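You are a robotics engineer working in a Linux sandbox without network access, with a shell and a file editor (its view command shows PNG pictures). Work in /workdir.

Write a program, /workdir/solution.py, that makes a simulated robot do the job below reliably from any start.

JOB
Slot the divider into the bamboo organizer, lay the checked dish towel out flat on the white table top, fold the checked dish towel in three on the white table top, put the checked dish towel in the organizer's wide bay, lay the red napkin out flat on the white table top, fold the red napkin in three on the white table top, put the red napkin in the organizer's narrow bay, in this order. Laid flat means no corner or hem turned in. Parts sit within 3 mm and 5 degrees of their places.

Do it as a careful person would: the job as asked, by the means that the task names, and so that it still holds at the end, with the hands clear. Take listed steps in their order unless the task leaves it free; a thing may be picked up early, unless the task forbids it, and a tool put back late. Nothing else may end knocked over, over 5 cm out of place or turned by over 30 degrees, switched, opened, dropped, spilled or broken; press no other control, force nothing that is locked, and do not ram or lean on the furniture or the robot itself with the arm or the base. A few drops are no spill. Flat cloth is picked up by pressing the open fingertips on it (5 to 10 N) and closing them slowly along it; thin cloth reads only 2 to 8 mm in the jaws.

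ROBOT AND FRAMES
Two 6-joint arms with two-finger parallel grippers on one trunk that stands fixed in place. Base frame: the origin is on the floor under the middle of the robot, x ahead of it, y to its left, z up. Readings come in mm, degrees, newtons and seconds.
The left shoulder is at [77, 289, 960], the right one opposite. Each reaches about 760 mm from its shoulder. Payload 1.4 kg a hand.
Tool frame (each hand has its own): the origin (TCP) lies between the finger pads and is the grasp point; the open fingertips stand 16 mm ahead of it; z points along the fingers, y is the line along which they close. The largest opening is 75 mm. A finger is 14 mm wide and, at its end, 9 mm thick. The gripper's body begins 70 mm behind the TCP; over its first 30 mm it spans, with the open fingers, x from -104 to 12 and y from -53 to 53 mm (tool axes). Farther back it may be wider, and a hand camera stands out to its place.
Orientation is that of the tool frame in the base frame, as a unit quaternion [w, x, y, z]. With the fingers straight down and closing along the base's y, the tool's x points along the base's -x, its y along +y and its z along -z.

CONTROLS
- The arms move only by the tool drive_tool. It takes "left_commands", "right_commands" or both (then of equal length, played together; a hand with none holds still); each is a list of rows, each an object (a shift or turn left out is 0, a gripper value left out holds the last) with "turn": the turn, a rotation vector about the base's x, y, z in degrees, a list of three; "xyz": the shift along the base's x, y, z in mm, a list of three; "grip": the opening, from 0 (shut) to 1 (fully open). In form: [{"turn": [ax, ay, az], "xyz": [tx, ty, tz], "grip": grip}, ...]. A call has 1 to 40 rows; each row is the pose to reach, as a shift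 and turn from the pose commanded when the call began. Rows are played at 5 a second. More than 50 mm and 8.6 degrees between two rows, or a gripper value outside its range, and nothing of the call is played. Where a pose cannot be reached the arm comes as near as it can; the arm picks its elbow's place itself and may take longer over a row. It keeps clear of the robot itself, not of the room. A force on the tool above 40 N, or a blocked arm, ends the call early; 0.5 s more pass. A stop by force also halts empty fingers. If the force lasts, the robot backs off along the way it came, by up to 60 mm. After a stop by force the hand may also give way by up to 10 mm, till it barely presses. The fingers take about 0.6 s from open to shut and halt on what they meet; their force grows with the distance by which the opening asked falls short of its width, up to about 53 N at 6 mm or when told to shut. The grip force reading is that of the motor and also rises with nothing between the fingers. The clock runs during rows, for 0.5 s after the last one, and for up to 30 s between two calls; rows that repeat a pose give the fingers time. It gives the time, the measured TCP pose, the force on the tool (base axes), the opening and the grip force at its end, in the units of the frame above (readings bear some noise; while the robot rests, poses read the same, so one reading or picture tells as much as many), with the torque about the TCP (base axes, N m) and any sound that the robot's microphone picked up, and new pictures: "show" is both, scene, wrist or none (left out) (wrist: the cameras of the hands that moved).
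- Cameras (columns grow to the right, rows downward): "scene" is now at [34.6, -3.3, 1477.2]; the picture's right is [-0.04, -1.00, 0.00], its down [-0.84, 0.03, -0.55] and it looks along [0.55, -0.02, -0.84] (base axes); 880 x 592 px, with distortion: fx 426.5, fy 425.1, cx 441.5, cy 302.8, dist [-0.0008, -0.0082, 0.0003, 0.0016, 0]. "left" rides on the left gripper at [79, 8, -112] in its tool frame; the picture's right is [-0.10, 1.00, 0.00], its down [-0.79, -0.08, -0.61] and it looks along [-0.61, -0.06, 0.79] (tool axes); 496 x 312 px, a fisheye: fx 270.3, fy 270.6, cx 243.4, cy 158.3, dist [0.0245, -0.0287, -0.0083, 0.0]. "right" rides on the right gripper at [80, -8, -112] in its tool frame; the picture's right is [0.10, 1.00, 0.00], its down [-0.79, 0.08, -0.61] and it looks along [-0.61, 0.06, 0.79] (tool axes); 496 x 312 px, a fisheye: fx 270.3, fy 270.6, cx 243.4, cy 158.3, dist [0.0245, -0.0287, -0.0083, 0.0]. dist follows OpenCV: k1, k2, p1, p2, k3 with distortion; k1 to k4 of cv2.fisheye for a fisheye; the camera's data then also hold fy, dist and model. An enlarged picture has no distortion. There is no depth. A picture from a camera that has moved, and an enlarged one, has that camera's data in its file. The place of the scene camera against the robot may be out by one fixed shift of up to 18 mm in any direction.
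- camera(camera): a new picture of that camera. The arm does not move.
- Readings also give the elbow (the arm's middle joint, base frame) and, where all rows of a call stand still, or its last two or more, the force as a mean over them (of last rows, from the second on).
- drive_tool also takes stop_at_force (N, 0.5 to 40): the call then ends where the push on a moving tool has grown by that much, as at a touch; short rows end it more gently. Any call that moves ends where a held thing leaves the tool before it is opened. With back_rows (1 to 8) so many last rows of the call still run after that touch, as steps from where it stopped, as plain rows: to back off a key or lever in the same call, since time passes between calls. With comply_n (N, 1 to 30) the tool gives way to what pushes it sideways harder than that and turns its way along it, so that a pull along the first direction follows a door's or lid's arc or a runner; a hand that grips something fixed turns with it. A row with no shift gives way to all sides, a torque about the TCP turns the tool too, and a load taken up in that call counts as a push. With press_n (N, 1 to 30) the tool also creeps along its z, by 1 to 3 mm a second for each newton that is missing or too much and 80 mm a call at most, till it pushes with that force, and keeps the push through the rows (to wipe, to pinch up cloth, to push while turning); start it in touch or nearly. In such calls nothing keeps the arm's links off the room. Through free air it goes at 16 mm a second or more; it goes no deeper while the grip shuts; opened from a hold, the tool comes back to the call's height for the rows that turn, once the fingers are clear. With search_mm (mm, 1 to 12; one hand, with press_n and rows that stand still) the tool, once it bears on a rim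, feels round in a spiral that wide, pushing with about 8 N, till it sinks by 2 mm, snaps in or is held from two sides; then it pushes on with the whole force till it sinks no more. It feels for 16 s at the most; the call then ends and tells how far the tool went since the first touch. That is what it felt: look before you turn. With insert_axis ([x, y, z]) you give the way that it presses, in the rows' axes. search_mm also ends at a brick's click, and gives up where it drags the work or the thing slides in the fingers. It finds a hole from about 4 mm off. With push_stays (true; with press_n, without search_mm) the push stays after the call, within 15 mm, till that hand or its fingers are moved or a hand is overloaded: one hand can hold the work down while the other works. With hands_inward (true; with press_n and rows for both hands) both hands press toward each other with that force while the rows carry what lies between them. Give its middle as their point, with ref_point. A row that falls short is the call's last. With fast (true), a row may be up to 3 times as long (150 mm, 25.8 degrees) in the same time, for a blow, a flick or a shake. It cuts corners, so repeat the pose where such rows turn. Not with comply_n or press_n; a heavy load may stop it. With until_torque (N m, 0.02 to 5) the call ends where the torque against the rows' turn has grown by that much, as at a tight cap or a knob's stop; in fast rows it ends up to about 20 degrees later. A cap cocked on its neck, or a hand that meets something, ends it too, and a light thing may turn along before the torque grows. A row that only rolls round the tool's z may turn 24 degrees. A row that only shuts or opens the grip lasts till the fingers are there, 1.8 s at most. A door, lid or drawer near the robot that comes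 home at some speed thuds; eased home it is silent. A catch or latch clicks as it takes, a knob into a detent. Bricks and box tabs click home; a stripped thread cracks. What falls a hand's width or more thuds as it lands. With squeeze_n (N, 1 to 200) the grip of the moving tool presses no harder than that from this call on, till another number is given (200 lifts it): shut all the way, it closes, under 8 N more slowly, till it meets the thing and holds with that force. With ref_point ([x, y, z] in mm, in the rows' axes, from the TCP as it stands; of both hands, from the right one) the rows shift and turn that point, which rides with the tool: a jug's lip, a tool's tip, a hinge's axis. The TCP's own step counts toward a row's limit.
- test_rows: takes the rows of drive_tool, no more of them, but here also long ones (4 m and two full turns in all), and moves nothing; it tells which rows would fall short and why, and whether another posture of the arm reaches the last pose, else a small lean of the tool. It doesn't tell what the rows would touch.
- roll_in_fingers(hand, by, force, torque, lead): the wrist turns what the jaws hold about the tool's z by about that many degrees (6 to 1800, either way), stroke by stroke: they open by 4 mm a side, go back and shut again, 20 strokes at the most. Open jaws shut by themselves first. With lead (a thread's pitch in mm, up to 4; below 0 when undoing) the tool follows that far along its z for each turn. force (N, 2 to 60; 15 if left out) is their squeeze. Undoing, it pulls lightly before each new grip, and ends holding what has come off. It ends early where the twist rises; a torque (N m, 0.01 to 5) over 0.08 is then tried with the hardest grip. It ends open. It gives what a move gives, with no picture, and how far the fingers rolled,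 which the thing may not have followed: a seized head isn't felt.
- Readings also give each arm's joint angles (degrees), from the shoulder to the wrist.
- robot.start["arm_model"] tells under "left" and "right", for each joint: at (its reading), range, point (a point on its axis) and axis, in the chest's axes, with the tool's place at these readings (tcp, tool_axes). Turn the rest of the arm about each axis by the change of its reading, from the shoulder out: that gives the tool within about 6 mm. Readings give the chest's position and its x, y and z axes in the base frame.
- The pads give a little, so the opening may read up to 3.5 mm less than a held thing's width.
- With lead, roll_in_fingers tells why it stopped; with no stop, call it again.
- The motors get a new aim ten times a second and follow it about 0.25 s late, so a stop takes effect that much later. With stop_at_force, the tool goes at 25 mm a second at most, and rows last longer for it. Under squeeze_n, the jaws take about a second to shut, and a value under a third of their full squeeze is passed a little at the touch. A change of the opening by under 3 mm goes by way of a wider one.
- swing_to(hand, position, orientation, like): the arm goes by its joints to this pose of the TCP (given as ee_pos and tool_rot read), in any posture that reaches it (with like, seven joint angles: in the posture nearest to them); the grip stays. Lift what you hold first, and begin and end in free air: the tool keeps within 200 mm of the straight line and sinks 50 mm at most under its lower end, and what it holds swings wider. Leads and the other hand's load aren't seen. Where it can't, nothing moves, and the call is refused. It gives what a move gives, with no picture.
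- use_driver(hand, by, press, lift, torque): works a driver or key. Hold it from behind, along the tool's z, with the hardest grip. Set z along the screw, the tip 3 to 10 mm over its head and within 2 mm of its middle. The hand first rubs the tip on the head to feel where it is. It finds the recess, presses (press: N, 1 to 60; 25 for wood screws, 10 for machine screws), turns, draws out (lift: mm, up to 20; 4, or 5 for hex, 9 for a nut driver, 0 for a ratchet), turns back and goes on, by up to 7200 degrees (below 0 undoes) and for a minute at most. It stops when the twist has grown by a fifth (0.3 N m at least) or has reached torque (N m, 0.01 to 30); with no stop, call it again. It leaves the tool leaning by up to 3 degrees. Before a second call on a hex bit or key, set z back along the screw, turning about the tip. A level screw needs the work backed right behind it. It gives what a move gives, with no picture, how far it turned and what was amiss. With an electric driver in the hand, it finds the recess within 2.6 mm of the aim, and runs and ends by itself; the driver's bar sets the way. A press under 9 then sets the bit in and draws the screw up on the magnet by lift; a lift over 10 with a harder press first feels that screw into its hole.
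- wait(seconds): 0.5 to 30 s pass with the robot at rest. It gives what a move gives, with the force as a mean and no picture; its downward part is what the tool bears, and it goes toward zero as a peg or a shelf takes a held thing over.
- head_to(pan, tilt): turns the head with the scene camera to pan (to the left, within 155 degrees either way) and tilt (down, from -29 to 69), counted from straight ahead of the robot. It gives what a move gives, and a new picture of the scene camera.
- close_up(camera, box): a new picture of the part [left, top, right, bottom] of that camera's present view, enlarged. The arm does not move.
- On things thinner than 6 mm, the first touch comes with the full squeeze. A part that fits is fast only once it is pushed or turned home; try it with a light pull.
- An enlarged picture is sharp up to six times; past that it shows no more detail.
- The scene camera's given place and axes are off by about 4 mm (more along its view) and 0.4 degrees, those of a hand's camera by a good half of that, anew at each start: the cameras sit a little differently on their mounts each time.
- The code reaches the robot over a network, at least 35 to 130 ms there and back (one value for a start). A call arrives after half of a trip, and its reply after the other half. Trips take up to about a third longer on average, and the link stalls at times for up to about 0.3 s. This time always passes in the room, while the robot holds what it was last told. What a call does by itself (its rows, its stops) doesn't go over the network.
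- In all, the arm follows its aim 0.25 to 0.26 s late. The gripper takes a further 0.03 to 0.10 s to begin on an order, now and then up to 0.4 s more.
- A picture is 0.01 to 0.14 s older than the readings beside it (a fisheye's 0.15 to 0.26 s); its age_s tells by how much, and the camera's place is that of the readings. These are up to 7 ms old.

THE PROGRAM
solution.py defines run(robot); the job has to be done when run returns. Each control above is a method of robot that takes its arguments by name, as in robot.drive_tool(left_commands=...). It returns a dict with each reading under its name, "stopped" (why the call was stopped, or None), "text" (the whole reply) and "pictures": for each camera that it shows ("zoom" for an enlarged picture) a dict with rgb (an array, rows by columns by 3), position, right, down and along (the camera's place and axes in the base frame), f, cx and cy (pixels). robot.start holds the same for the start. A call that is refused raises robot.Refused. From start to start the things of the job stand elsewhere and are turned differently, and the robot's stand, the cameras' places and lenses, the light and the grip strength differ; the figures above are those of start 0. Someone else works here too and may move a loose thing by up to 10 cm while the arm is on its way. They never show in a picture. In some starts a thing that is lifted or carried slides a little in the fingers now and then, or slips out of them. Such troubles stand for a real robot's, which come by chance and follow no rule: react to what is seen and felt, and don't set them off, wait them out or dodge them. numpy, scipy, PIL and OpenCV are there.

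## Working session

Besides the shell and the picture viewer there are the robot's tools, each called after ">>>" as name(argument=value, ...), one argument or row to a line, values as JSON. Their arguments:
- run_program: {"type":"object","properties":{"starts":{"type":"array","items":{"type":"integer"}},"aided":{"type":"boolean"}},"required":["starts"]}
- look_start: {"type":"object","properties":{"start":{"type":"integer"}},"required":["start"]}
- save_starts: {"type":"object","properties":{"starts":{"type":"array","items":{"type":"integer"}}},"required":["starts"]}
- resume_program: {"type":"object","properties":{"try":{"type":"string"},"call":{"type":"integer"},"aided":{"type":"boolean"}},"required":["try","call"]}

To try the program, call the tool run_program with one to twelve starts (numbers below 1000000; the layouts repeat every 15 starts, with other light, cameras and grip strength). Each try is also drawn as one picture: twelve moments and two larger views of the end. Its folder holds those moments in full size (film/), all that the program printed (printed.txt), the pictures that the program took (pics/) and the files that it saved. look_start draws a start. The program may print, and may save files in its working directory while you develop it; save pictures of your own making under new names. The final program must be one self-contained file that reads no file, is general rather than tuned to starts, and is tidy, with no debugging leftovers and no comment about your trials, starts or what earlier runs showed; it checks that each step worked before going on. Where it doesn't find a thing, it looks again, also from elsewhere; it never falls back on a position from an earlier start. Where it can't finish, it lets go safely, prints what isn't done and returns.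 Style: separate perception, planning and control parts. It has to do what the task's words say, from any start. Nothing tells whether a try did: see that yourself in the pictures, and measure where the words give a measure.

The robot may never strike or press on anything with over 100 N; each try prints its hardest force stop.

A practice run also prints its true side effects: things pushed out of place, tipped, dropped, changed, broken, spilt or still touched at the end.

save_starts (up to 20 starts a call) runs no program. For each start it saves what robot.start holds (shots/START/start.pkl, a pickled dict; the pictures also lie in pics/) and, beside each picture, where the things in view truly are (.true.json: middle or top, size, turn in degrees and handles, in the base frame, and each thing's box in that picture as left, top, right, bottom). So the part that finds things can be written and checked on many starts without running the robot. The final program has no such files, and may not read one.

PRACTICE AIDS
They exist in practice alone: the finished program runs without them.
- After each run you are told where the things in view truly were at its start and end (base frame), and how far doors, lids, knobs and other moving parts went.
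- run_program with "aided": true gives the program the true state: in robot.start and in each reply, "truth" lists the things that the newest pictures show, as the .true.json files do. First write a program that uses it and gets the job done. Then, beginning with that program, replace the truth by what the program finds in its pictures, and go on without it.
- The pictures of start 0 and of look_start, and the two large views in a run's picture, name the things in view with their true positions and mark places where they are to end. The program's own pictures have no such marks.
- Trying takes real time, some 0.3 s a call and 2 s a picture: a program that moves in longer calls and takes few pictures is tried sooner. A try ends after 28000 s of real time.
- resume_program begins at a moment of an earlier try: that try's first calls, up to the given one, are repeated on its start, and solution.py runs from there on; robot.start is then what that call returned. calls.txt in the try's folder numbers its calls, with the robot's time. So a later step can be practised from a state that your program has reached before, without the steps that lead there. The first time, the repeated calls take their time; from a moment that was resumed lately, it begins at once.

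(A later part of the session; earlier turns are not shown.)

```bash
cd /workdir; dev/fin.sh; cat src/a_base.py src/b_see.py
```

```text
331:        logs = np.log(self.rgb + 4)
855:    high = all(pose.tip[2] > PARKED[hand].tip[2] - 100 for hand, pose in poses.items())
856:    return ({hand: ways[hand] + [PARKED[hand]] for hand in poses}
1367:            return {hand: self.pose(hand) for hand in SIDE if norm(self.pose(hand).tip - PARKED[hand].tip) > 40}
1385:        goal = self.aim(hand, PARKED[hand])
2081 solution.py
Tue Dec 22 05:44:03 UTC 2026
"""Slot the divider into the organizer, then flatten, fold in three and stow the towel and the napkin.

Parts: geometry, the arm model, perception, planning, control, and the job that ties them together.
Lengths are in mm, angles in degrees, forces in newtons, all in the base frame.
"""
import re
from collections import Counter
from contextlib import suppress
from dataclasses import dataclass, field
from itertools import combinations, permutations, product, takewhile

import cv2
import numpy as np
from scipy import ndimage, optimize
from scipy.spatial.transform import Rotation

SIDE = {"left": 1.0, "right": -1.0}
OTHER = {"left": "right", "right": "left"}
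UP = np.array([0.0, 0.0, 1.0])


class Setback(Exception):
    """A step did not work; the caller may look again and retry."""


# ---------------------------------------------------------------------------------------------
# Geometry
# ---------------------------------------------------------------------------------------------

def norm(v):
    return np.linalg.norm(v, axis=-1)


def unit(v):
    v = np.asarray(v, float)
    return v / np.maximum(norm(v), 1e-9)[..., None]


def heading(angle):
    """The level unit vector (x, y) with this bearing."""
    return np.array([np.cos(np.radians(angle)), np.sin(np.radians(angle))])


def bearing(v):
    return np.degrees(np.arctan2(v[1], v[0]))


def wrap(angle, period=360.0):
    return (angle + period / 2) % period - period / 2


def leftward(v):
    return np.array([-v[1], v[0]])


def at_height(xy, z):
    return np.array([xy[0], xy[1], z], float)


def turn(axis, angle):
    return Rotation.from_rotvec(unit(axis) * angle, degrees=True).as_matrix()


def turn_between(start, end):
    """The rotation vector that takes one orientation to another."""
    return Rotation.from_matrix(end @ start.T).as_rotvec(degrees=True)


# ---------------------------------------------------------------------------------------------
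# Arm model
# ---------------------------------------------------------------------------------------------

FINGER_REACH = 16.0
FULL_OPENING = 75.0
FOOT = {hand: np.array([60.0, 300.0 * side, 960.0]) for hand, side in SIDE.items()}
SHOULDER_OFFSET, UPPER_ARM, FOREARM, FOREARM_KINK, WRIST_LINK = 20.0, 264.0, 252.3, 13.8, 74.1
STAND_FRONT, STAND_TOP = 172.0, 850.0
WRIST_TO_TCP = np.array([44.0, 0.0, 166.3])
JOINT_LOW = np.array([-148.0, -88.0, 28.0, -88.0, 2.0, -118.0])
JOINT_HIGH = np.array([173.0, 118.0, 175.0, 84.0, 178.0, 118.0])
# Balls (x, y, z, radius in the tool frame) that cover the fingers, the gripper and its camera.
HAND_BALLS = np.array([
    [0, 0, 0, 18], [-8, 0, -32, 32], [-20, 25, -78, 36], [-20, -25, -78, 36], [-72, 22, -85, 36],
    [-72, -22, -85, 36], [-50, 22, -52, 29], [-50, -22, -52, 29], [-44, 0, -128, 38], [35, 0, -105, 18],
    [82, 0, -114, 22]], float)
# A finger's outline: height over the tip, reach toward the tool's -x, thickness.
FINGER_OUTLINE = np.array([[0, 7, 4], [10, 15, 6], [20, 23, 8], [30, 32, 12], [40, 41, 16], [48, 49, 20],
                           [55, 60, 23], [62, 77, 26], [68, 100, 28]], float)


@dataclass
class Pose:
    """A hand's fingertip point and tool orientation."""
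    tip: np.ndarray
    rot: np.ndarray

    @property
    def tcp(self):
        return self.tip - FINGER_REACH * self.rot[:, 2]

    def shifted(self, shift):
        return Pose(self.tip + shift, self.rot)

    def turned(self, axis, angle):
        return Pose(self.tip, turn(axis, angle) @ self.rot)

    def toward(self, other, share):
        part = Rotation.from_rotvec(turn_between(self.rot, other.rot) * share, degrees=True)
        return Pose(self.tip + (other.tip - self.tip) * share, part.as_matrix() @ self.rot)


def pointing(yaw=0.0, pitch=0.0, roll=0.0):
    """Fingers down, facing `yaw`; `pitch` swings them that way and `roll` to its left."""
    facing = Rotation.from_euler("ZXY", [yaw, roll, -pitch], degrees=True)
    return facing.as_matrix() @ np.diag([-1.0, 1.0, -1.0])


def azimuth(hand, point):
    return bearing(np.asarray(point)[:2] - FOOT[hand][:2])


def posture(hand, pose):
    """Joint angles and link points for a pose, or None where the arm is too short."""
    wrist = pose.tcp - pose.rot @ WRIST_TO_TCP
    swing = azimuth(hand, wrist)
    out, across = at_height(heading(swing), 0), at_height(heading(swing + 90), 0)
    fingers = pose.rot[:, 2]
    dip = np.arctan2(fingers @ out, fingers[2]) % (2 * np.pi)
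    along = np.sin(dip) * out + np.cos(dip) * UP
    front = np.sin(dip) * UP - np.cos(dip) * out
    shoulder, knuckle = FOOT[hand] + SHOULDER_OFFSET * out, wrist - WRIST_LINK * along
    span = knuckle - shoulder
    cosine = (span @ span - UPPER_ARM ** 2 - FOREARM ** 2) / (2 * UPPER_ARM * FOREARM)
    if abs(cosine) > 1:
        return None
    bend = np.arccos(cosine)
    lift = np.arctan2(span @ out, span[2]) - np.arctan2(FOREARM * np.sin(bend), UPPER_ARM + FOREARM * cosine)
    elbow = shoulder + UPPER_ARM * (np.sin(lift) * out + np.cos(lift) * UP)
    angles = np.degrees([0, lift, bend, dip - lift - bend, np.arccos(np.clip(fingers @ across, -1, 1)),
                         np.arctan2(pose.rot[:, 1] @ front, -pose.rot[:, 0] @ front)])
    angles += [-SIDE[hand] * swing, 0, FOREARM_KINK, -FOREARM_KINK, 0, 0]
    over = np.cos(lift + bend) * -out + np.sin(lift + bend) * UP
    return angles, (shoulder, elbow, elbow + 55 * over, knuckle, wrist, front)


def joint_room(hand, pose):
    """Degrees left to the nearest joint limit; negative where the pose is out of reach."""
    found = posture(hand, pose)
    return -99.0 if found is None else min((found[0] - JOINT_LOW).min(), (JOINT_HIGH - found[0]).min())


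def stand_room(pose):
    """How far the hand's camera keeps from the crossbar of the robot's stand."""
    x, _, z = pose.tcp + pose.rot @ HAND_BALLS[-1, :3]
    return max(x - STAND_FRONT, z - STAND_TOP) - HAND_BALLS[-1, 3]


def within_reach(hand, pose, room=3.0):
    """The pose with the fingers leant just as far as the stand and the arm's length need."""
    for _ in range(30):
        if stand_room(pose) > 3:
            break
        pose = pose.turned([0, 1, 0], 1.0)
    axis = at_height(heading(azimuth(hand, pose.tip) - 90), 0)
    for lean in np.arange(0.0, 80.0, 1.5):
        leant = pose.turned(axis, lean)
        if joint_room(hand, leant) >= room:
            return leant
    return pose


def hand_balls(pose):
    return np.c_[pose.tcp + HAND_BALLS[:, :3] @ pose.rot.T, HAND_BALLS[:, 3]]


def hand_points(pose, opening):
    """Points on the outline of the fingers and on the camera's underside."""
    points = [[x, way * (opening / 2 + thickness), -height] for height, reach, thickness in FINGER_OUTLINE
              for x in (7, -reach / 2, -reach) for way in (-1, 1)]
    points += [[x, y, z] for x, z in ((82, -122), (99, -139)) for y in (-22, 22)]
    return pose.tip + np.array(points) @ pose.rot.T


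def arm_balls(hand, pose):
    """Balls (x, y, z, radius) that cover the whole arm."""
    found = posture(hand, pose)
    if found is None:
        return hand_balls(pose)
    shoulder, elbow, crest, knuckle, wrist, front = found[1]
    links = [(shoulder, elbow, 52, 6), (crest, knuckle, 46, 6), (wrist, wrist + 72 * front, 36, 3)]
    balls = [np.c_[np.linspace(a, b, count), np.full(count, radius)] for a, b, radius, count in links]
    return np.vstack(balls + [hand_balls(pose)])


def gap_between(first, second):
    """The least distance between two sets of balls."""
    return (norm(first[:, None, :3] - second[None, :, :3]) - first[:, None, 3] - second[None, :, 3]).min()


def arm_gap(poses):
    return gap_between(*(arm_balls(hand, poses[hand]) for hand in SIDE))


class ArmErrors:
    """How a hand's true pose, in the frame that the scene camera measures in, differs from its reading.

    The model is an offset for each joint, a shift of the whole arm and a shift of the hand.
    """
    SPREAD = np.array([0.5, 0.15, 0.15, 3.0, 2.5, 4.0, 10.0, 10.0, 10.0, 0.4, 0.4, 0.4])

    def __init__(self, hand):
        self.hand = hand
        self.values = np.zeros(len(self.SPREAD))
        self.trim = np.zeros(3)
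        self.camera = np.zeros(3)

    def effects(self, pose):
        """The shift and turn of the fingertips for a unit of each model value."""
        shoulder, elbow, _, knuckle, wrist, front = posture(self.hand, within_reach(self.hand, pose, -20))[1]
        across = at_height(heading(azimuth(self.hand, wrist) + 90), 0)
        joints = [(FOOT[self.hand], UP), (shoulder, across), (elbow, across), (knuckle, across),
                  (wrist, front), (wrist, pose.rot[:, 2])]
        turning = [np.r_[np.radians(np.cross(axis, pose.tip - point)), axis] for point, axis in joints]
        return np.c_[np.transpose(turning), np.eye(6, 3), np.eye(6, 3) @ pose.rot]

    def shift_arm(self, shift):
        self.values[6:9] += shift

    def correct(self, pose, sign=1.0):
        """The true pose for a reading; with sign -1, the reading for a true pose."""
        error = self.effects(pose) @ self.values + np.r_[self.trim, 0, 0, 0]
        return displaced(pose, sign * error)


def displaced(pose, error):
    return Pose(pose.tip + error[:3], Rotation.from_rotvec(error[3:], degrees=True).as_matrix() @ pose.rot)


# ---------------------------------------------------------------------------------------------
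# The things of the job
# ---------------------------------------------------------------------------------------------

ORGANIZER_SIZE = np.array([314.0, 298.0, 45.0])
ORGANIZER_WALL, ORGANIZER_FLOOR, SLOT_OFFSET = 7.0, 5.0, 23.0
RIM = ORGANIZER_SIZE[2] - ORGANIZER_FLOOR
DIVIDER_SIZE = np.array([298.0, 8.0, 52.0])
REST_SIZE = np.array([140.0, 44.0, 22.0])
REST_FLOOR = 6.0
TABLE_HEIGHT, TABLE_FACE = 740.0, 18.5
HAND_SIGHT_BIAS = 1.2
PLEAT_DEPTH = 23.0


@dataclass(frozen=True)
class Cloth:
    """`crease` is how far from a short hem the upper crease of the fold runs."""
    name: str
    length: float
    width: float
    crease: float
    checked: bool
    wide_bay: bool


TOWEL = Cloth("checked dish towel", 382.0, 262.0, 135.0, True, True)
NAPKIN = Cloth("red napkin", 243.0, 243.0, 81.0, False, False)


@dataclass
class Box:
    centre: np.ndarray
    rot: np.ndarray
    size: np.ndarray

    SIGNS = np.array([[i, j, k] for i in (-1, 1) for j in (-1, 1) for k in (-1, 1)])
    EDGES = np.array([(a, b) for a, b in combinations(range(8), 2) if a ^ b in (1, 2, 4)])

    @classmethod
    def standing(cls, xy, foot, yaw, size):
        return cls(at_height(xy, foot + size[2] / 2), turn(UP, yaw), size)

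    @property
    def yaw(self):
        return bearing(self.rot[:, 0])

    @property
    def foot(self):
        return self.centre[2] - self.size[2] / 2

    def point(self, local):
        return self.centre + np.asarray(local, float) @ self.rot.T

    def moved(self, shift, pitch=0.0, yaw=0.0):
        """The box shifted along its own axes and turned about them."""
        return Box(self.point(shift), self.rot @ turn([0, 1, 0], pitch) @ turn(UP, yaw), self.size)

    def offset(self, other):
        """Where another box's middle lies along this box's axes."""
        return (other.centre - self.centre) @ self.rot

    def corners(self):
        return self.point(self.SIGNS * self.size / 2)

    def distance(self, points):
        return norm(np.maximum(np.abs((points - self.centre) @ self.rot) - self.size / 2, 0))

    def outside(self, origin, rays):
        """The angle (radians) by which each ray from the origin passes outside the box's silhouette."""
        corners = unit(self.corners() - origin)
        planes = unit(np.cross(corners[self.EDGES[:, 0]], corners[self.EDGES[:, 1]]))
        sides = planes @ corners.T
        planes = np.vstack([planes[sides.max(1) < 1e-7], -planes[sides.min(1) > -1e-7]])
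        return (rays @ planes.T).max(1)


# ---------------------------------------------------------------------------------------------
# Perception
# ---------------------------------------------------------------------------------------------

class Picture:
    """A camera's picture with its optics, and its colours measured against the white table."""

    def __init__(self, data):
        self.origin = np.array(data["position"], float)
        self.axes = np.array([data["right"], data["down"], data["along"]], float)
        self.focal = data["f"]
        self.matrix = np.array([[data["f"], 0, data["cx"]], [0, data.get("fy", data["f"]), data["cy"]], [0, 0, 1.0]])
        self.distortion = np.array(data.get("dist", np.zeros(5)), float)
        self.lens = cv2.fisheye if data.get("model") == "fisheye" else cv2
        self.rgb = cv2.GaussianBlur(np.asarray(data["rgb"], np.float32), (0, 0), 0.8)
        logs = np.log(self.rgb + 4)
        blue = logs[..., 2][self.rgb.max(2) < 250]
        low, high = np.percentile(blue, [85, 97])
        logs -= np.median(logs[(logs[..., 2] >= low) & (logs[..., 2] <= high)], axis=0)
        self.warm, self.red, self.light = logs[..., 0] - logs[..., 2], logs[..., 0] - logs[..., 1], logs.mean(2)

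    def remount(self, read, true, slip):
        """Put a hand's camera where it is with the hand at `true` rather than at `read`, and slipped on its mount."""
        change = true.rot @ read.rot.T
        self.origin = true.tip + change @ (self.origin - read.tip) + true.rot @ slip
        self.axes = self.axes @ change.T
        return self

    def project(self, points):
        local = ((np.reshape(points, (-1, 3)) - self.origin) @ self.axes.T)
        local[:, 2] = np.maximum(local[:, 2], 1e-3)
        pixels = self.lens.projectPoints(local[:, None], np.zeros(3), np.zeros(3), self.matrix, self.distortion)[0]
        return pixels.reshape(np.shape(points)[:-1] + (2,))

    def rays(self, pixels):
        flat = self.lens.undistortPoints(np.array(pixels, float).reshape(-1, 1, 2), self.matrix, self.distortion)[:, 0]
        return unit(np.c_[flat, np.ones(len(flat))] @ self.axes)

    @staticmethod
    def sample(layer, pixels):
        return ndimage.map_coordinates(layer, [pixels[..., 1], pixels[..., 0]], order=1, cval=np.nan)

    def wood(self):
        return (self.warm > 0.45) & (self.red < 0.62 * self.warm) & (self.light > -1.9)


class TopView:
    """A picture redrawn as seen from above on a level plane: rows run along x, columns along y."""

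    def __init__(self, picture, low, high, level, step=1.0):
        self.low, self.step = np.floor(np.asarray(low, float)[:2]), step
        xs, ys = (np.arange(self.low[i], high[i], step) for i in (0, 1))
        self.points = np.dstack(np.meshgrid(xs, ys, indexing="ij") + (np.full((len(xs), len(ys)), level),))
< truncated lines 376-535 >
...16) for slope in slopes), 10, 20, L2gradient=True)
    lines = cv2.HoughLinesP(edges, 1, np.pi / 360, 100, minLineLength=180, maxLineGap=25)
    ends = [] if lines is None else view.low + lines.reshape(-1, 2, 2)[..., ::-1]
    places = [Box.standing((a + b) / 2, top - DIVIDER_SIZE[2], wrap(bearing(b - a), 180), DIVIDER_SIZE) for a, b in ends]
    return [place.moved([place.offset(organizer)[0], aside, 0]) for place, aside in product(places, (-4, 4))
            if abs(wrap(place.yaw - organizer.yaw, 90)) > 3]


def fit_held_divider(hand_picture, scene_picture, guess, organizer):
    """Where the divider hangs over the organizer: the hand's camera tells how far aside and askew, the scene camera how far ahead."""
    def seen_from_hand(values):
        rot = Rotation.from_rotvec(values[3:], degrees=True).as_matrix()
        return [Box(guess.centre + values[:3] + rot @ (organizer.centre - guess.centre), rot @ organizer.rot, organizer.size), guess]

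    values, agreeing = fit_boxes(hand_picture, seen_from_hand, np.zeros(6), [3, 3, 6, 1, 1, 1], 15)
    if agreeing > 200:
        guess = guess.moved([0, -values[:3] @ guess.rot[:, 1] - HAND_SIGHT_BIAS, 0], yaw=-values[5])
    values, _ = fit_boxes(scene_picture, lambda v: [guess.moved([v[0], v[1], 0], yaw=v[2]), organizer], np.zeros(3), [8, 0.3, 0.25], 25)
    divider = guess.moved([values[0], values[1], 0], yaw=values[2])
    rays = wood_edge_rays(scene_picture)
    own = rays[organizer.outside(scene_picture.origin, rays) > 0.003]
    log('held', agreeing, values, np.sum(np.abs(divider.outside(scene_picture.origin, own)) < 0.0015), len(own))  # dev
    if np.sum(np.abs(divider.outside(scene_picture.origin, own)) < 0.0025) < 20:
        raise Setback("the divider is not seen in the hand")
    return divider


def camera_slip(picture, pose):
    """How far (tool axes) a hand's camera sits from its given place, judged by where it sees the shut fingertips."""
    steps = np.arange(-12.0, 12.01, 0.25)

    def brightening(start, way):
        points = pose.tip + (np.array(start, float) + steps[:, None] * way) @ pose.rot.T
        return np.gradient(ndimage.gaussian_filter1d(picture.sample(picture.light, picture.project(points)), 2))

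    slopes = [brightening([7, 0, back], [0, 1, 0]) for back in (-6, -9, -12)]
    aside = np.median([steps[np.argmin(slope)] + steps[np.argmax(slope)] for slope in slopes]) / 2
    slip = -np.array([0, aside, steps[np.argmax(brightening([7, aside, 0], UP))]])
    sight = unit((pose.tip - picture.origin) @ pose.rot)
    return slip - (slip @ sight) * sight


def fit_arm_errors(errors, views, organizer):
    """Set an arm's error model from (read pose, picture) views of the organizer."""
    sights = []
    for pose, picture in views:
        rays = wood_edge_rays(picture)
        near = np.abs(organizer.outside(picture.origin, rays)) < 0.2
        sights.append((pose, errors.effects(pose), (picture.origin - pose.tip) @ pose.rot, rays[near] @ pose.rot))

    def misses(values):
        angles = []
        for pose, effects, origin, rays in sights:
            true = displaced(pose, effects @ values)
            angles.append(organizer.outside(true.tip + true.rot @ origin, rays @ true.rot.T))
        return np.degrees(np.concatenate(angles))

    def agreement(values, scale):
        return np.sum(np.exp(-(misses(values) / scale) ** 2))

    ideal = np.zeros(len(errors.SPREAD))
    twists = [np.r_[0, 0, 0, wrist, np.zeros(6)] for wrist in product(np.arange(-7.5, 8.0, 2.5), repeat=3)]
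    fits = [robust_fit(misses, ideal, errors.SPREAD, (1.5, 0.6, 0.3), start)
            for start in [ideal] + sorted(twists, key=lambda values: -agreement(values, 1.5))[:4]]
    values = max(fits, key=lambda fit: agreement(fit, 0.4))
    if agreement(values, 0.4) < 250:
        raise Setback(f"the {errors.hand} hand's camera does not see enough of the organizer")
    errors.values = values


@dataclass
class Corner:
    point: np.ndarray
    outward: np.ndarray
    flaw: float


def resampled(line):
    """A closed outline, lightly smoothed, with a point every mm."""
    line = ndimage.gaussian_filter1d(line.astype(float), 1.0, axis=0, mode="wrap")
    run = np.r_[0, np.cumsum(norm(np.roll(line, -1, 0) - line))]
    marks = np.arange(0, run[-1], 1.0)
    return np.c_[tuple(np.interp(marks, run, np.r_[line[:, i], line[0, i]]) for i in (0, 1))]


def find_corners(line, reach=30):
    """Places where two straight stretches of the outline meet at about a right angle."""
    before, after = unit(np.roll(line, 20, 0) - line), unit(np.roll(line, -20, 0) - line)
    convex = after[:, 0] * before[:, 1] - after[:, 1] * before[:, 0] > 0
    bend = np.where(convex, 180 - np.degrees(np.arccos(np.clip(np.sum(before * after, 1), -1, 1))), 0)
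    corners = []
    for i in np.nonzero((bend > 45) & (bend == ndimage.maximum_filter1d(bend, 31, mode="wrap")))[0]:
        middles, edges, wobble = [], [], 0.0
        for way in (-1, 1):
            stretch = line[(i + way * np.arange(5, reach)) % len(line)]
            middles.append(stretch.mean(0))
            along = np.linalg.svd(stretch - middles[-1], full_matrices=False)[2][0]
            edges.append(along * np.sign(along @ (stretch[-1] - stretch[0])))
            wobble += np.std((stretch - middles[-1]) @ leftward(along))
        angle = np.degrees(np.arccos(np.clip(edges[0] @ edges[1], -1, 1)))
        if not 40 < angle < 135:
            continue
        point = middles[0] + edges[0] * np.linalg.solve(np.c_[edges[0], -edges[1]], middles[1] - middles[0])[0]
        blunt = norm(line - point).min()
        flaw = abs(angle - 90) / 12 + wobble / 1.2 + max(blunt - 2, 0) / 2.5
        corners.append(Corner(point if blunt < 5 else line[i], -unit(edges[0] + edges[1]), flaw))
    return corners


@dataclass
class Sheet:
    """A rectangle on the table: `depth` long away from the robot (`ahead`), `span` long to the left (`across`)."""
    centre: np.ndarray
    yaw: float
    depth: float
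    span: float

    SIGNS = ((-1, -1), (1, -1), (1, 1), (-1, 1))

    @classmethod
    def along(cls, line):
        """The rectangle that an outline follows for the most part."""
        centre, _, yaw = least_rectangle(line)
        yaw = wrap(yaw, 90)
        for _ in range(3):
            axes = np.array([heading(yaw), heading(yaw + 90)])
            local = (line - centre) @ axes.T
            half = np.percentile(np.abs(local), 90, axis=0)
            offsets, slopes, weights = np.zeros((2, 2)), [], []
            for axis, (end, sign) in product((0, 1), enumerate((-1, 1))):
                side = local[(sign * local[:, axis] > 0) & (np.abs(local[:, 1 - axis]) < 0.75 * half[1 - axis])]
                slope, offsets[axis, end] = np.polyfit(side[:, 1 - axis], side[:, axis], 1) if len(side) > 9 else (0, 0)
                slopes.append(slope if axis else -slope)
                weights.append(half[1 - axis] ** 2)
            centre = centre + offsets.mean(1) @ axes
            yaw += np.degrees(np.average(slopes, weights=weights))
        return cls(centre, yaw, *(offsets[:, 1] - offsets[:, 0]))

    @property
    def ahead(self):
        return heading(self.yaw)

    @property
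    def across(self):
        return heading(self.yaw + 90)

    def point(self, ahead, across):
        return self.centre + ahead * self.ahead + across * self.across

    def corners(self):
        return np.array([self.point(ahead * self.depth / 2, across * self.span / 2) for ahead, across in self.SIGNS])

    def beyond(self, points):
        """How far each point lies outside the rectangle; negative inside."""
        local = (points - self.centre) @ np.c_[self.ahead, self.across]
        return (np.abs(local) - [self.depth / 2, self.span / 2]).max(-1)


def signed_depth(line, point):
    """How far inside a closed line a point lies; negative outside."""
    return cv2.pointPolygonTest(np.asarray(line, np.float32), tuple(map(float, point[:2])), True)


class Sighting:
    """A cloth as the scene camera sees it."""

    def __init__(self, cloth, view, line):
        self.cloth, self.view = cloth, view
        self.line = resampled(line)
        self.cover = area(self.line) / (cloth.length * cloth.width)
        self.middle = self.line.mean(0)
        self.sheet = Sheet.along(self.line)
        self.corners = find_corners(self.line)

    def depth(self, point):
        return signed_depth(self.line, point)

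    def inset(self, point, inward, depth):
        """The place on the line through `point` that lies this deep inside the outline."""
        places = point + np.arange(-25.0, 45.0)[:, None] * inward
        return next((place for place in places if self.depth(place) >= depth), point + depth * inward)

    def corner_toward(self, way):
        """The corner that best stands for the cloth's own corner in this direction; else the outline's tip there."""
        tip = self.line[np.argmax(self.line @ way)]
        choice = [corner for corner in self.corners if corner.outward @ way > 0.35] + [Corner(tip, way, 5.0)]
        return max(choice, key=lambda corner: corner.point @ way + 40 * corner.outward @ way - 25 * corner.flaw)

    def turned(self):
        """By how much a fairly spread cloth is turned from lying with its long hems across."""
        sheet = self.sheet
        lengthwise = self.cloth.length > self.cloth.width and sheet.depth > sheet.span + 40
        return (sheet.yaw - lengthwise * np.copysign(90, sheet.yaw)) * (self.cover > 0.5)

    def own_corners(self):
        """The cloth's four corners, in the sheet's order; None where one is missing or blunt."""
        sharp = [corner.point for corner in self.corners if corner.flaw < 3.5]
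        found = [min(sharp, key=lambda point: norm(point - place), default=np.zeros(2)) for place in self.sheet.corners()]
        return np.array(found) if norm(found - self.sheet.corners()).max() < 25 else None

    def slack(self):
        """By how many mm the cloth falls short of lying flat: a hump, a pleat or a turned hem shortens it."""
        corners = self.own_corners()
        if corners is None:
            return np.inf
        sizes = np.array([self.cloth.width, self.cloth.length])
        short = np.r_[np.tile(sizes, 2) - norm(np.roll(corners, -1, 0) - corners), sizes - [self.sheet.depth, self.sheet.span]]
        return max(short.max(), max(abs(signed_depth(corners, point)) for point in self.line[::3]) - 2)

    def humped_strip(self):
        """Whether the outline is as wide as that of the cloth folded in three, only shorter."""
        return abs(self.sheet.span - self.cloth.length / 3) < 20 and self.sheet.depth > 0.7 * self.cloth.width

    def fold_error(self):
        """By how many mm the outline differs from that of the cloth folded in three."""
        strip = Sheet(self.sheet.centre, self.sheet.yaw, self.cloth.width + 4, self.cloth.length / 3 + 2)
        return max(abs(self.sheet.span - strip.span), abs(self.sheet.depth - strip.depth), strip.beyond(self.line).max())


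def misplacement(sighting, bay):
    """The shift that takes a strip off the walls of its bay, which the camera sees over the near one; None if it lies well."""
    local = (sighting.line - bay.centre) @ np.c_[bay.ahead, bay.across]
    (near, right), (far, left) = np.percentile(local, [2, 98], axis=0)
    half, shift = sighting.cloth.width / 2, np.zeros(2)
    if far > bay.depth / 2 + 4 and near > 26 - bay.depth / 2:
        shift[0] = 20 - bay.depth / 2 - near
    elif near < 20 - bay.depth / 2 and far < 2 * half - bay.depth / 2 - 6:
        shift[0] = half - far
    if left > bay.span / 2 + 4 or right < -bay.span / 2 - 16:
        shift[1] = -(left + right) / 2
    log('in bay', near + bay.depth / 2, bay.depth / 2 - far, bay.span / 2 - left, right + bay.span / 2, shift)  # dev
    return shift[0] * bay.ahead + shift[1] * bay.across if shift.any() else None


def hidden_by_fingers(points, origin, pose, opening):
    """Which points the hand's own fingers hide from its camera."""
    eye, local = (origin - pose.tip) @ pose.rot, (points - pose.tip) @ pose.rot
    share = (eye[0] - 4) / np.maximum(eye[0] - local[..., 0], 1e-3)
    crossing = eye + (local - eye) * share[..., None]
    height, aside = -crossing[..., 2], np.abs(crossing[..., 1])
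    return (height > 55) | ((height > -4) & (aside < opening / 2 + 9 + 0.6 * height))


def match_views(sighting, picture, pose, opening, level, reach=18):
    """By how much the hand's camera sees the cloth round the fingertips shifted, and how well it matches."""
    spot, half = pose.tip[:2], 60 if sighting.cloth.checked else 100
    close = TopView(picture, np.floor(spot) - half, np.floor(spot) + half + 0.5, level)
    foreign = close.morph(close.wood | ((close.light < -1.1) & (close.dye(sighting.cloth) < 0.3)), cv2.MORPH_DILATE, 3)
    usable = close.seen & ~foreign & ~hidden_by_fingers(close.points, picture.origin, pose, opening)
    weight = (usable * np.exp(-norm(close.points[..., :2] - spot) ** 2 / (half ** 2 / 2))).astype(np.float32)
    weight /= max(weight.sum(), 1e-6)
    patch = cv2.GaussianBlur(close.dye(sighting.cloth), (0, 0), 1.5)
    patch -= np.sum(weight * patch)
    first = np.round(close.low - sighting.view.low).astype(int) - reach
    size = 2 * (half + reach) + 1
    known = cv2.warpAffine(cv2.GaussianBlur(sighting.view.dye(sighting.cloth), (0, 0), 1.5),
                           np.array([[1.0, 0, -first[1]], [0, 1.0, -first[0]]]), (size, size))
    mean, square, joint = (cv2.matchTemplate(a, b, cv2.TM_CCORR)
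                             for a, b in ((known, weight), (known ** 2, weight), (known, weight * patch)))
    likeness = joint / np.sqrt((square - mean ** 2 + 1e-3) * (np.sum(weight * patch ** 2) + 1e-3))
    shifts = reach - np.dstack(np.mgrid[:2 * reach + 1, :2 * reach + 1])
    best = np.unravel_index(np.argmax(likeness - 0.06 * (norm(shifts) / reach) ** 2), likeness.shape)
    return shifts[best].astype(float), float(likeness[best])


def pleat_flaws(sighting, picture, spot, level):
    """What a hand's camera sees amiss beside its pinch at one end of the crease, in mm.

    Gives how much more than one plain pleat the flap to the left has lost, and how far the hem bulges.
    """
    cloth, outward = sighting.cloth, np.sign(spot[0] - sighting.sheet.centre[0])
    view = TopView(picture, spot - [60, 125], spot + [60, cloth.crease + 15], level + 1)
    beyond, across = outward * (view.points[:, :1, 0] - spot[0]), view.points[0, :, 1] - spot[1]
    mask = view.cloth_mask(cloth)
    covered = across[(mask & (np.abs(beyond + 15) < 18)).mean(0) > 0.08]
    flap, hem = covered.max(initial=0), np.where(mask, beyond, -60).max(0)
    sides = [(across > low) & (across < high) for low, high in ((16, np.clip(flap - 18, 26, 90)), (-100, -16))]
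    bulge = max(np.ptp(hem[side] - np.polyval(np.polyfit(across[side], hem[side], 1), across[side])) for side in sides)
    return cloth.crease - PLEAT_DEPTH - flap, bulge
```

```bash
cd /workdir; cat src/c_plan.py
```

```text
# ---------------------------------------------------------------------------------------------
# Planning
# ---------------------------------------------------------------------------------------------

JOINT_MARGIN, MOST_FACING = 10.0, 125.0
SLIDE_INSET, STRETCH, HEEL, TRAIL = 15.5, 4.5, 5.0, 8.0
PLEAT_WIDTH, PLEAT_INSET, FOLD_LEAN, TAUT = 56.0, 13.0, 28.0, 2.0
CARRYING_GAP = 17.0
OVERHANG = 18.0
# The y of a flat cloth's middle at which both arms have the most room for the fold.
HANDY_MIDDLE = {TOWEL: 59.0, NAPKIN: 110.0}
WAITING = np.array([330.0, -480.0])
HOVER = 22.0
PARKED = {hand: Pose(np.array([250.0, 400.0 * side, 1005.0]), pointing(25 * side, 5)) for hand, side in SIDE.items()}


def leant_apart(ways, gap=22.0):
    """The waypoints with each hand leant to its own side just as far as the arms need to pass each other."""
    def leant(poses, lean):
        return {hand: pose.turned([1, 0, 0], -SIDE[hand] * lean) for hand, pose in poses.items()}

    if len(ways) < 2:
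        return ways
    steps = [dict(zip(ways, poses)) for poses in zip(*ways.values())]
    leans = [next((lean for lean in range(0, 24, 3) if arm_gap(
        {hand: within_reach(hand, pose) for hand, pose in leant(poses, lean).items()}) > gap), 24) for poses in steps]
    steps = [leant(poses, lean) for poses, lean in zip(steps, ndimage.maximum_filter1d(leans, 3))]
    return {hand: [poses[hand] for poses in steps] for hand in ways}


def exits(poses):
    """Ways up from these poses and out to the hands' own sides, the plainest first."""
    for rise, aside in product((80.0, 35.0), (0.0, 90.0)):
        ways = {}
        for hand, pose in poses.items():
            top = pose.shifted(UP * rise)
            out = at_height(heading(azimuth(hand, pose.tip) + 90 * SIDE[hand]), 0.3) * aside
            ways[hand] = [top, top.shifted(out)]
        yield leant_apart(ways)


def ways_down(goals):
    """Ways to come down on these poses from above, the plainest first."""
    return ({hand: ways[hand][::-1] + [goal] for hand, goal in goals.items()} for ways in exits(goals))


def ways_out(poses):
    """Ways from these poses to the parked ones, the plainest first."""
    high = all(pose.tip[2] > PARKED[hand].tip[2] - 100 for hand, pose in poses.items())
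    return ({hand: ways[hand] + [PARKED[hand]] for hand in poses}
            for ways in [{hand: [pose, pose] for hand, pose in poses.items()}] * high + list(exits(poses)))


def clearance(pose, opening, obstacles):
    return min([box.distance(hand_points(pose, opening)).min() for box in obstacles], default=99.0)


def lowered(pose, level, obstacles):
    """The pose brought down to just over the table, or over what stands on it there."""
    while pose.tip[2] > level + 25 and clearance(pose.shifted(-5 * UP), 30, obstacles) > 12:
        pose = pose.shifted(-5 * UP)
    return pose


def home_sheet(cloth, organizer, rest, front):
    """Where a cloth is to lie flat: beside the organizer, between the table's front edge and the divider's rest."""
    near = np.clip(rest.corners()[:, 0].min() - 18 - cloth.width, front + 8, front + 25 + (TOWEL.width - cloth.width) / 2)
    middle = max(organizer.corners()[:, 1].max() + 22 + cloth.length / 2, HANDY_MIDDLE[cloth])
    return Sheet(np.array([near + cloth.width / 2, middle]), 0.0, cloth.width, cloth.length)


def slide_way(hand, places, level, obstacles):
    """The hand's poses with its fingertips at these places, for as far as it can follow them."""
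    def fits(pose):
        return (joint_room(hand, pose) >= JOINT_MARGIN and pose.rot[2, 2] < -np.cos(np.radians(37))
                and clearance(pose, 0, obstacles) > 5)

    def pose_at(place, twist):
        facing = np.clip(azimuth(hand, place) + twist, -MOST_FACING, MOST_FACING)
        pose = within_reach(hand, Pose(at_height(place, level), pointing(facing, 12)), JOINT_MARGIN + 2)
        return pose.shifted(at_height(HEEL * unit(pose.rot[:2, 2]), 0))

    return max((list(takewhile(fits, (pose_at(place, twist) for place in places))) for twist in (0, 45, -45, 90, -90)), key=len)


def side_by_side(ways):
    """The ways brought to one length and leant apart; None where the arms cannot follow them together."""
    count = max(len(way) for way in ways.values())
    ways = leant_apart({hand: way + way[-1:] * (count - len(way)) for hand, way in ways.items()}, 30)
    apart = len(ways) == 1 or all(arm_gap(dict(zip(ways, poses))) > 25 for poses in zip(*ways.values()))
    return ways if apart and all(joint_room(hand, pose) > JOINT_MARGIN / 2 for hand in ways for pose in ways[hand]) else None


def spans(corners):
    return norm(corners[:, None] - corners)


def disorder(corners, goal):
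    """How far four corners are from lying spread out at those of the goal."""
    return np.clip(spans(goal) - spans(corners), 0, None).sum() / 2 + 0.4 * norm(corners - goal).sum()


def dragged(corners, shifts, goal):
    """Where the corners come to lie when some are shifted and draw the others after them."""
    corners, lengths = corners.copy(), spans(goal)
    for _ in range(8):
        for i, shift in shifts.items():
            corners[i] += shift / 8
        for i, j in permutations(range(4), 2):
            if i not in shifts and norm(corners[i] - corners[j]) > lengths[i, j]:
                corners[i] = corners[j] + unit(corners[i] - corners[j]) * lengths[i, j]
    return corners


def plan_slides(sighting, home, level, obstacles, front, tried):
    """Ways on which fingertips draw one or two corners home, those that spread the cloth most first.

    `tried` counts how often each choice of corners has been used in vain.
    """
    outward = [unit(ahead * home.ahead + across * home.across) for ahead, across in Sheet.SIGNS]
    corners = [sighting.corner_toward(heading(bearing(way) + sighting.turned())) for way in outward]
    points, goal, ways = np.array([corner.point for corner in corners]), home.corners(), {}
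    for hand, i in product(SIDE, range(4)):
        start = sighting.inset(corners[i].point, -corners[i].outward, SLIDE_INSET)
        end = goal[i] + np.sqrt(2) * (STRETCH - SLIDE_INSET) * outward[i]
        if start[0] > front + 8:
            ways[hand, i] = slide_way(hand, np.linspace(start, end, 11), level, obstacles)

    def worth(keys):
        shifts = {i: (goal[i] - points[i]) * (len(ways[hand, i]) - 1) / 10 for hand, i in keys}
        doubt = sum(max(corners[i].flaw - 1.2, 0) * min(norm(shift), 100) / 2 for i, shift in shifts.items())
        strain = np.mean([norm(ways[key][0].tip - FOOT[key[0]]) for key in keys]) / 150
        return (4 * len(keys) - disorder(dragged(points, shifts, goal), goal) - doubt - strain
                - 15 * tried[frozenset(shifts)])

    singles = [key for key in ways if ways[key]]
    pairs = [(a, b) for a, b in combinations(singles, 2) if a[0] != b[0] and norm(points[a[1]] - points[b[1]]) > 100]
    for keys in sorted([(key,) for key in singles] + pairs, key=worth, reverse=True):
        yield frozenset(i for _, i in keys), side_by_side({key[0]: ways[key] for key in keys})


def plan_edge_hang(sighting, home, level, obstacles, front):
    """Ways on which fingertips push most of the cloth over the table's edge and draw it home again, or None."""
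    sheet, ways, behind, inside = sighting.sheet, {}, 60.0, 24.0
    for hand, side in SIDE.items():
        start = sighting.inset(sheet.point(sheet.depth / 2 - behind, side * sheet.span / 2), -side * sheet.across, inside)
        back = home.point(home.depth / 2 - behind + TRAIL, side * (home.span / 2 - inside + 2))
        out = [front + 24, home.centre[1] + side * (min(sheet.span, home.span) / 2 - inside + 2)]
        places = np.vstack([np.linspace(start, out, 7), np.linspace(out, back, 7)[1:]])
        ways[hand] = slide_way(hand, places, level, obstacles)
        if len(ways[hand]) < len(places):
            return None
    return side_by_side(ways)


def plan_quarter_turn(sighting, home, level, obstacles):
    """Ways on which fingertips near two opposite corners swing the cloth round till its left hem is the near one, or None."""
    sheet, ways, shares = sighting.sheet, {}, np.linspace(0, 1, 9)
    drift = home.point(-5, -40) - sheet.centre
    for hand, side in SIDE.items():
        spoke = sheet.point(side * 0.36 * sheet.depth, side * 0.36 * sheet.span) - sheet.centre
        places = [sheet.centre + share * drift + norm(spoke) * heading(bearing(spoke) + share * (94 - sheet.yaw))
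                  for share in shares]
        ways[hand] = slide_way(hand, places, level, obstacles)
        if len(ways[hand]) < len(places):
            return None
    return side_by_side(ways)


def plan_clearing(sighting, place, level, obstacles):
    """The way on which the left fingertips push a cloth out of this place to the left, or None."""
    tip = sighting.line[np.argmin(sighting.line @ place.across)]
    start = sighting.inset(tip, unit(sighting.middle - tip), SLIDE_INSET)
    shift = place.span / 2 + 65 - (start - place.centre) @ place.across
    way = slide_way("left", np.linspace(start, start + shift * place.across, 6), level, obstacles)
    return {"left": way} if len(way) > 2 else None


@dataclass
class Pinch:
    """Open fingertips come down on both sides of `spot` and close across the bearing `yaw`."""
    spot: np.ndarray
    yaw: float
    pitch: float
    cost: float = 0.0

    def pose(self, height, roll=0.0):
        return Pose(at_height(self.spot, height), pointing(self.yaw, self.pitch, roll))


def pinch_options(hand, spot, facing, level, obstacles, slant=30.0):
    """The ways in which a hand that faces about this bearing can pinch at a spot, the easiest first."""
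    options = []
    for skew, pitch in product(np.arange(-slant, slant + 1, 15.0), np.arange(2.0, 38.5, 6.0)):
        pinch = Pinch(np.asarray(spot, float), facing + skew, pitch)
        pose = pinch.pose(level)
        if min(joint_room(hand, pose), joint_room(hand, pinch.pose(level + 25))) < JOINT_MARGIN or stand_room(pose) < 4:
            continue
        room = clearance(pose, PLEAT_WIDTH, obstacles)
        if room > 3:
            pinch.cost = (skew / 15) ** 2 + ((pitch - 28) / 25) ** 2 + max(12 - room, 0) / 12
            options.append(pinch)
    return sorted(options, key=lambda pinch: pinch.cost)


def plan_shakes(sighting, home, level, obstacles):
    """Pinches near the cloth's tips, each with the way on which the hand lifts it till it hangs open and trails it down again."""
    for hand, ahead in product(SIDE, (1, -1)):
        side = SIDE[hand]
        tip = sighting.line[np.argmax(sighting.line @ [ahead, side])]
        spot = sighting.inset(tip, unit([-ahead, -side]), 20)
        for pinch in pinch_options(hand, spot, azimuth(hand, spot), level, obstacles)[:1]:
            way = [Pose(at_height(place, level + height), pointing(azimuth(hand, place), 10)) for place, height in (
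                (home.point(0, -20), 0.7 * home.depth), (home.point(-20, -20), home.depth + 50),
                (home.point(0.3 * home.depth, side * 0.3 * home.span), 30))]
            yield {hand: pinch}, {hand: [pinch.pose(level + 12)] + [within_reach(hand, pose, JOINT_MARGIN) for pose in way]}


def plan_crease_holds(sighting, level, obstacles):
    """Pairs of pinches at both ends of the crease a third of the way in from the cloth's left hem, the easiest first."""
    sheet, share, pairs = sighting.sheet, sighting.cloth.crease / sighting.cloth.length, []
    near_right, far_right, far_left, near_left = sighting.own_corners()
    spots = [sighting.inset(left + share * (right - left), inward * sheet.ahead, PLEAT_INSET) + 3 * sheet.ahead
             for left, right, inward in ((near_left, near_right, 1), (far_left, far_right, -1))]
    for order in permutations(spots):
        options = [[(pinch, arm_balls(hand, pinch.pose(level + 10))) for pinch in pinch_options(hand, spot, sheet.yaw, level, obstacles)]
                   for hand, spot in zip(SIDE, order)]
        for (left, left_balls), (right, right_balls) in product(*options):
            gap = gap_between(left_balls, right_balls)
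            if gap > 14:
                far_skew = max((left, right), key=lambda pinch: pinch.spot[0]).yaw - sheet.yaw
                cost = left.cost + right.cost + (far_skew / 9) ** 2 + (max(34 - gap, 0) / 11) ** 2
                pairs.append((cost, {"left": left, "right": right}))
    return [pinches for _, pinches in sorted(pairs, key=lambda pair: pair[0])]


def fold_arc(cloth):
    """Places (to the left, up, lean) through which the held crease rises till the flap hangs free and goes over onto the right hem.

    The rise draws the right hem some way after it, which keeps the end of the arc within reach.
    """
    flap = cloth.crease - PLEAT_DEPTH
    top, fold, reach = 0.89 * flap + 10, -12 - 0.11 * flap, flap + 7
    rise = [(0.0, 30.0, 6.0), (10.0, flap + 12, 14.0)]
    over = [(fold, top, 18.0), (fold - 0.49 * reach, 0.89 * top, 22.0),
            (fold - 0.84 * reach, 0.52 * top, 26.0), (fold - reach, 13.0, FOLD_LEAN)]
    return rise, over


def carrying(pinches, sheet, places, level, gap):
    """The hands' ways with the cloth taut between them, through places counted from the pinches.

    The hands lean to the right by up to the given angle, as far as their reach and the `gap` between the arms allow.
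    """
    def fitness(hand, poses):
        return 5 * min(joint_room(hand, poses[hand]), JOINT_MARGIN) + (min(gap(poses), CARRYING_GAP) if hand == "left" else 0)

    middle = np.mean([pinch.spot for pinch in pinches.values()], axis=0)
    ways = {hand: [] for hand in pinches}
    for aside, up, most in places:
        poses = {hand: pinch.pose(level + up).shifted(at_height(aside * sheet.across + TAUT * unit(pinch.spot - middle), 0))
                 for hand, pinch in pinches.items()}
        for hand in ("right", "left"):
            choice = [{**poses, hand: poses[hand].turned(at_height(sheet.ahead, 0), lean)} for lean in np.arange(most, -30.0, -3.0)]
            poses = max(choice, key=lambda leant: fitness(hand, leant))
            ways[hand].append(poses[hand])
    return ways


def plan_overhang(sighting, level, obstacles, front):
    """The way on which the right fingertips square the folded strip and draw its end out over the table's edge, or None."""
    sheet, behind = sighting.sheet, 55.0
    start = sighting.inset(sheet.point(-sheet.depth / 2, 0), sheet.ahead, 0) + behind * sheet.ahead
    end = [front - OVERHANG - TRAIL + behind, sheet.centre[1]]
    way = slide_way("right", np.linspace(start, end, 3), level, obstacles)
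    if len(way) < 3:
        return None
    return {"right": [Pose(pose.tip, way[0].turned(UP, -sheet.yaw * i / 2).rot) for i, pose in enumerate(way)]}


def scooping(edge):
    """Poses and openings by which the near finger dips below the table's edge, comes up under the strip and clamps it."""
    poses, widths = [], []
    for ahead, up, width, roll in ((-33, 45, 75, 25), (-33, -19, 75, 25), (-10, -21, 75, 31), (-8, -7, 55, 31),
                                   (-5, 6, 30, 31), (0, 10, 12, 31), (4, 11, 0, 31)):
        rot = pointing(90, 0, -roll)
        poses.append(Pose(edge + [ahead, 0, up] - rot[:, 1] * width / 2, rot))
        widths.append(width)
    return poses, widths


def stowing_ways(edge, cloth, hanging, bay, level):
    """Lift the strip by its end, let it down before the table, draw it in over the bay's near wall and wipe the held end flat.

    `hanging` is the strip's length from the fingertips on. Its layers spring apart as it hangs; the wall shuts them again.
    """
    def holding(point, yaw, least_roll):
        choice = [Pose(point, pointing(yaw + across, 0, -roll)) for across in (90, 82, 74) for roll in np.arange(least_roll, 60.0, 2.0)]
        return max(choice, key=lambda pose: min(joint_room("right", pose), JOINT_MARGIN))

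    def in_line(ahead, height, least_roll=0):
        return holding(at_height(bay.point(ahead, 0), level + height), bay.yaw, least_roll)

    wall, end = -bay.depth / 2, hanging - cloth.width / 2
    before = min(wall - 30, (edge[:2] - bay.centre)[0] - 42)
    rising = [holding(edge + [ahead, 0, height], 0, 31) for ahead, height in ((10, 0.3 * hanging), (60, hanging + 20))]
    crossing = [holding(edge + [50, -30, hanging + 75], 0, 31), in_line(wall - 20, hanging + 75, 24)]
    laying = [in_line(before + 10, hanging + 50), in_line(before, hanging), in_line(before, 120), in_line(wall - 40, 98, -20),
              in_line(wall + 60, 92, -20), in_line(end - 70, 55, -10), in_line(end - 20, 30), in_line(end, 20)]
    wiping = [in_line(min(end + 35, -wall - 36), height) for height in (26, 90)]
    return rising, crossing, laying, wiping


def plan_nudge(sighting, bay, shift, level):
    """The way on which the right fingertips draw a strip that lies in its bay by this shift, or None."""
    height = DIVIDER_SIZE[2] + ORGANIZER_FLOOR
    walls = [Box.standing(bay.point(ahead * bay.depth, across * bay.span), level, bay.yaw, np.array([bay.depth, bay.span, height]))
             for ahead, across in ((1, 0), (-1, 0), (0, 1), (0, -1))]
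    for lead in np.arange(85.0, 0.0, -15.0):
        start = bay.point((sighting.sheet.centre - bay.centre) @ bay.ahead + lead * unit(shift) @ bay.ahead, 0)
        way = slide_way("right", np.linspace(start, start + shift + TRAIL / 2 * unit(shift), 3), level + 8, walls)
        if len(way) == 3:
            return {"right": way}
    return None


@dataclass
class DividerGrasp:
    """The open hand at the divider's top edge, the shut hand, and the divider as it then stands."""
    open_pose: Pose
    shut_pose: Pose
    divider: Box


def plan_divider_grasp(divider):
    """Grip the top edge near its middle; where the arm must lean across the divider, this tips toward the hand."""
    along = at_height(heading(wrap(divider.yaw - 50, 180) + 50), 0)
    away, yaw = np.cross(along, UP), bearing(along)
    leans = [turn(-along, lean) for lean in range(0, 58, 2)]
    best = np.inf, None
    for pitch, offset in product((28.0, 20.0), (0.0, 12.0, 24.0)):
        rot, top = pointing(yaw, pitch), divider.point([0, 0, DIVIDER_SIZE[2] / 2]) - along * offset
        hinge = top - away * REST_SIZE[1] / 2 - UP * (DIVIDER_SIZE[2] + REST_FLOOR)
        opened = [Pose(top - lean @ (13 * UP + 10 * (lean @ away)[2] * away), lean @ rot) for lean in leans]
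        shut = [Pose(hinge + lean @ (top - 23 * UP - hinge), lean @ rot) for lean in leans]
        first, second = (next((i for i, pose in enumerate(poses) if joint_room("right", pose) > 5), np.inf)
                         for poses in (opened, shut))
        if first + second + offset / 10 < best[0]:
            tipped = Box(hinge + leans[second] @ (divider.centre - hinge), leans[second] @ turn(UP, yaw), DIVIDER_SIZE)
            best = first + second + offset / 10, DividerGrasp(opened[first], shut[second], tipped)
    return best[1]


def entering(seat, depth, tilt=4.5):
    """The tilted divider on its slanting way into the slot, with its near, lower corner `depth` under the rim.

    That corner enters between the ribs and meets the near wall before the far end comes down.
    """
    corner, gap = DIVIDER_SIZE * [-0.5, 0, -0.5], 3.2 - min(depth, 28) / 3.6
    return seat.moved([gap + ORGANIZER_WALL - ORGANIZER_SIZE[0] / 2, 0, corner[2] + RIM - depth], pitch=-tilt).moved(-corner)


class Carried:
    """A box in a hand."""

    def __init__(self, pose, box):
        self.offset, self.rot, self.size = (box.centre - pose.tip) @ pose.rot, pose.rot.T @ box.rot, box.size

    def box(self, pose):
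        return Box(pose.tip + pose.rot @ self.offset, pose.rot @ self.rot, self.size)

    def pose(self, box):
        rot = box.rot @ self.rot.T
        return Pose(box.centre - rot @ self.offset, rot)
```

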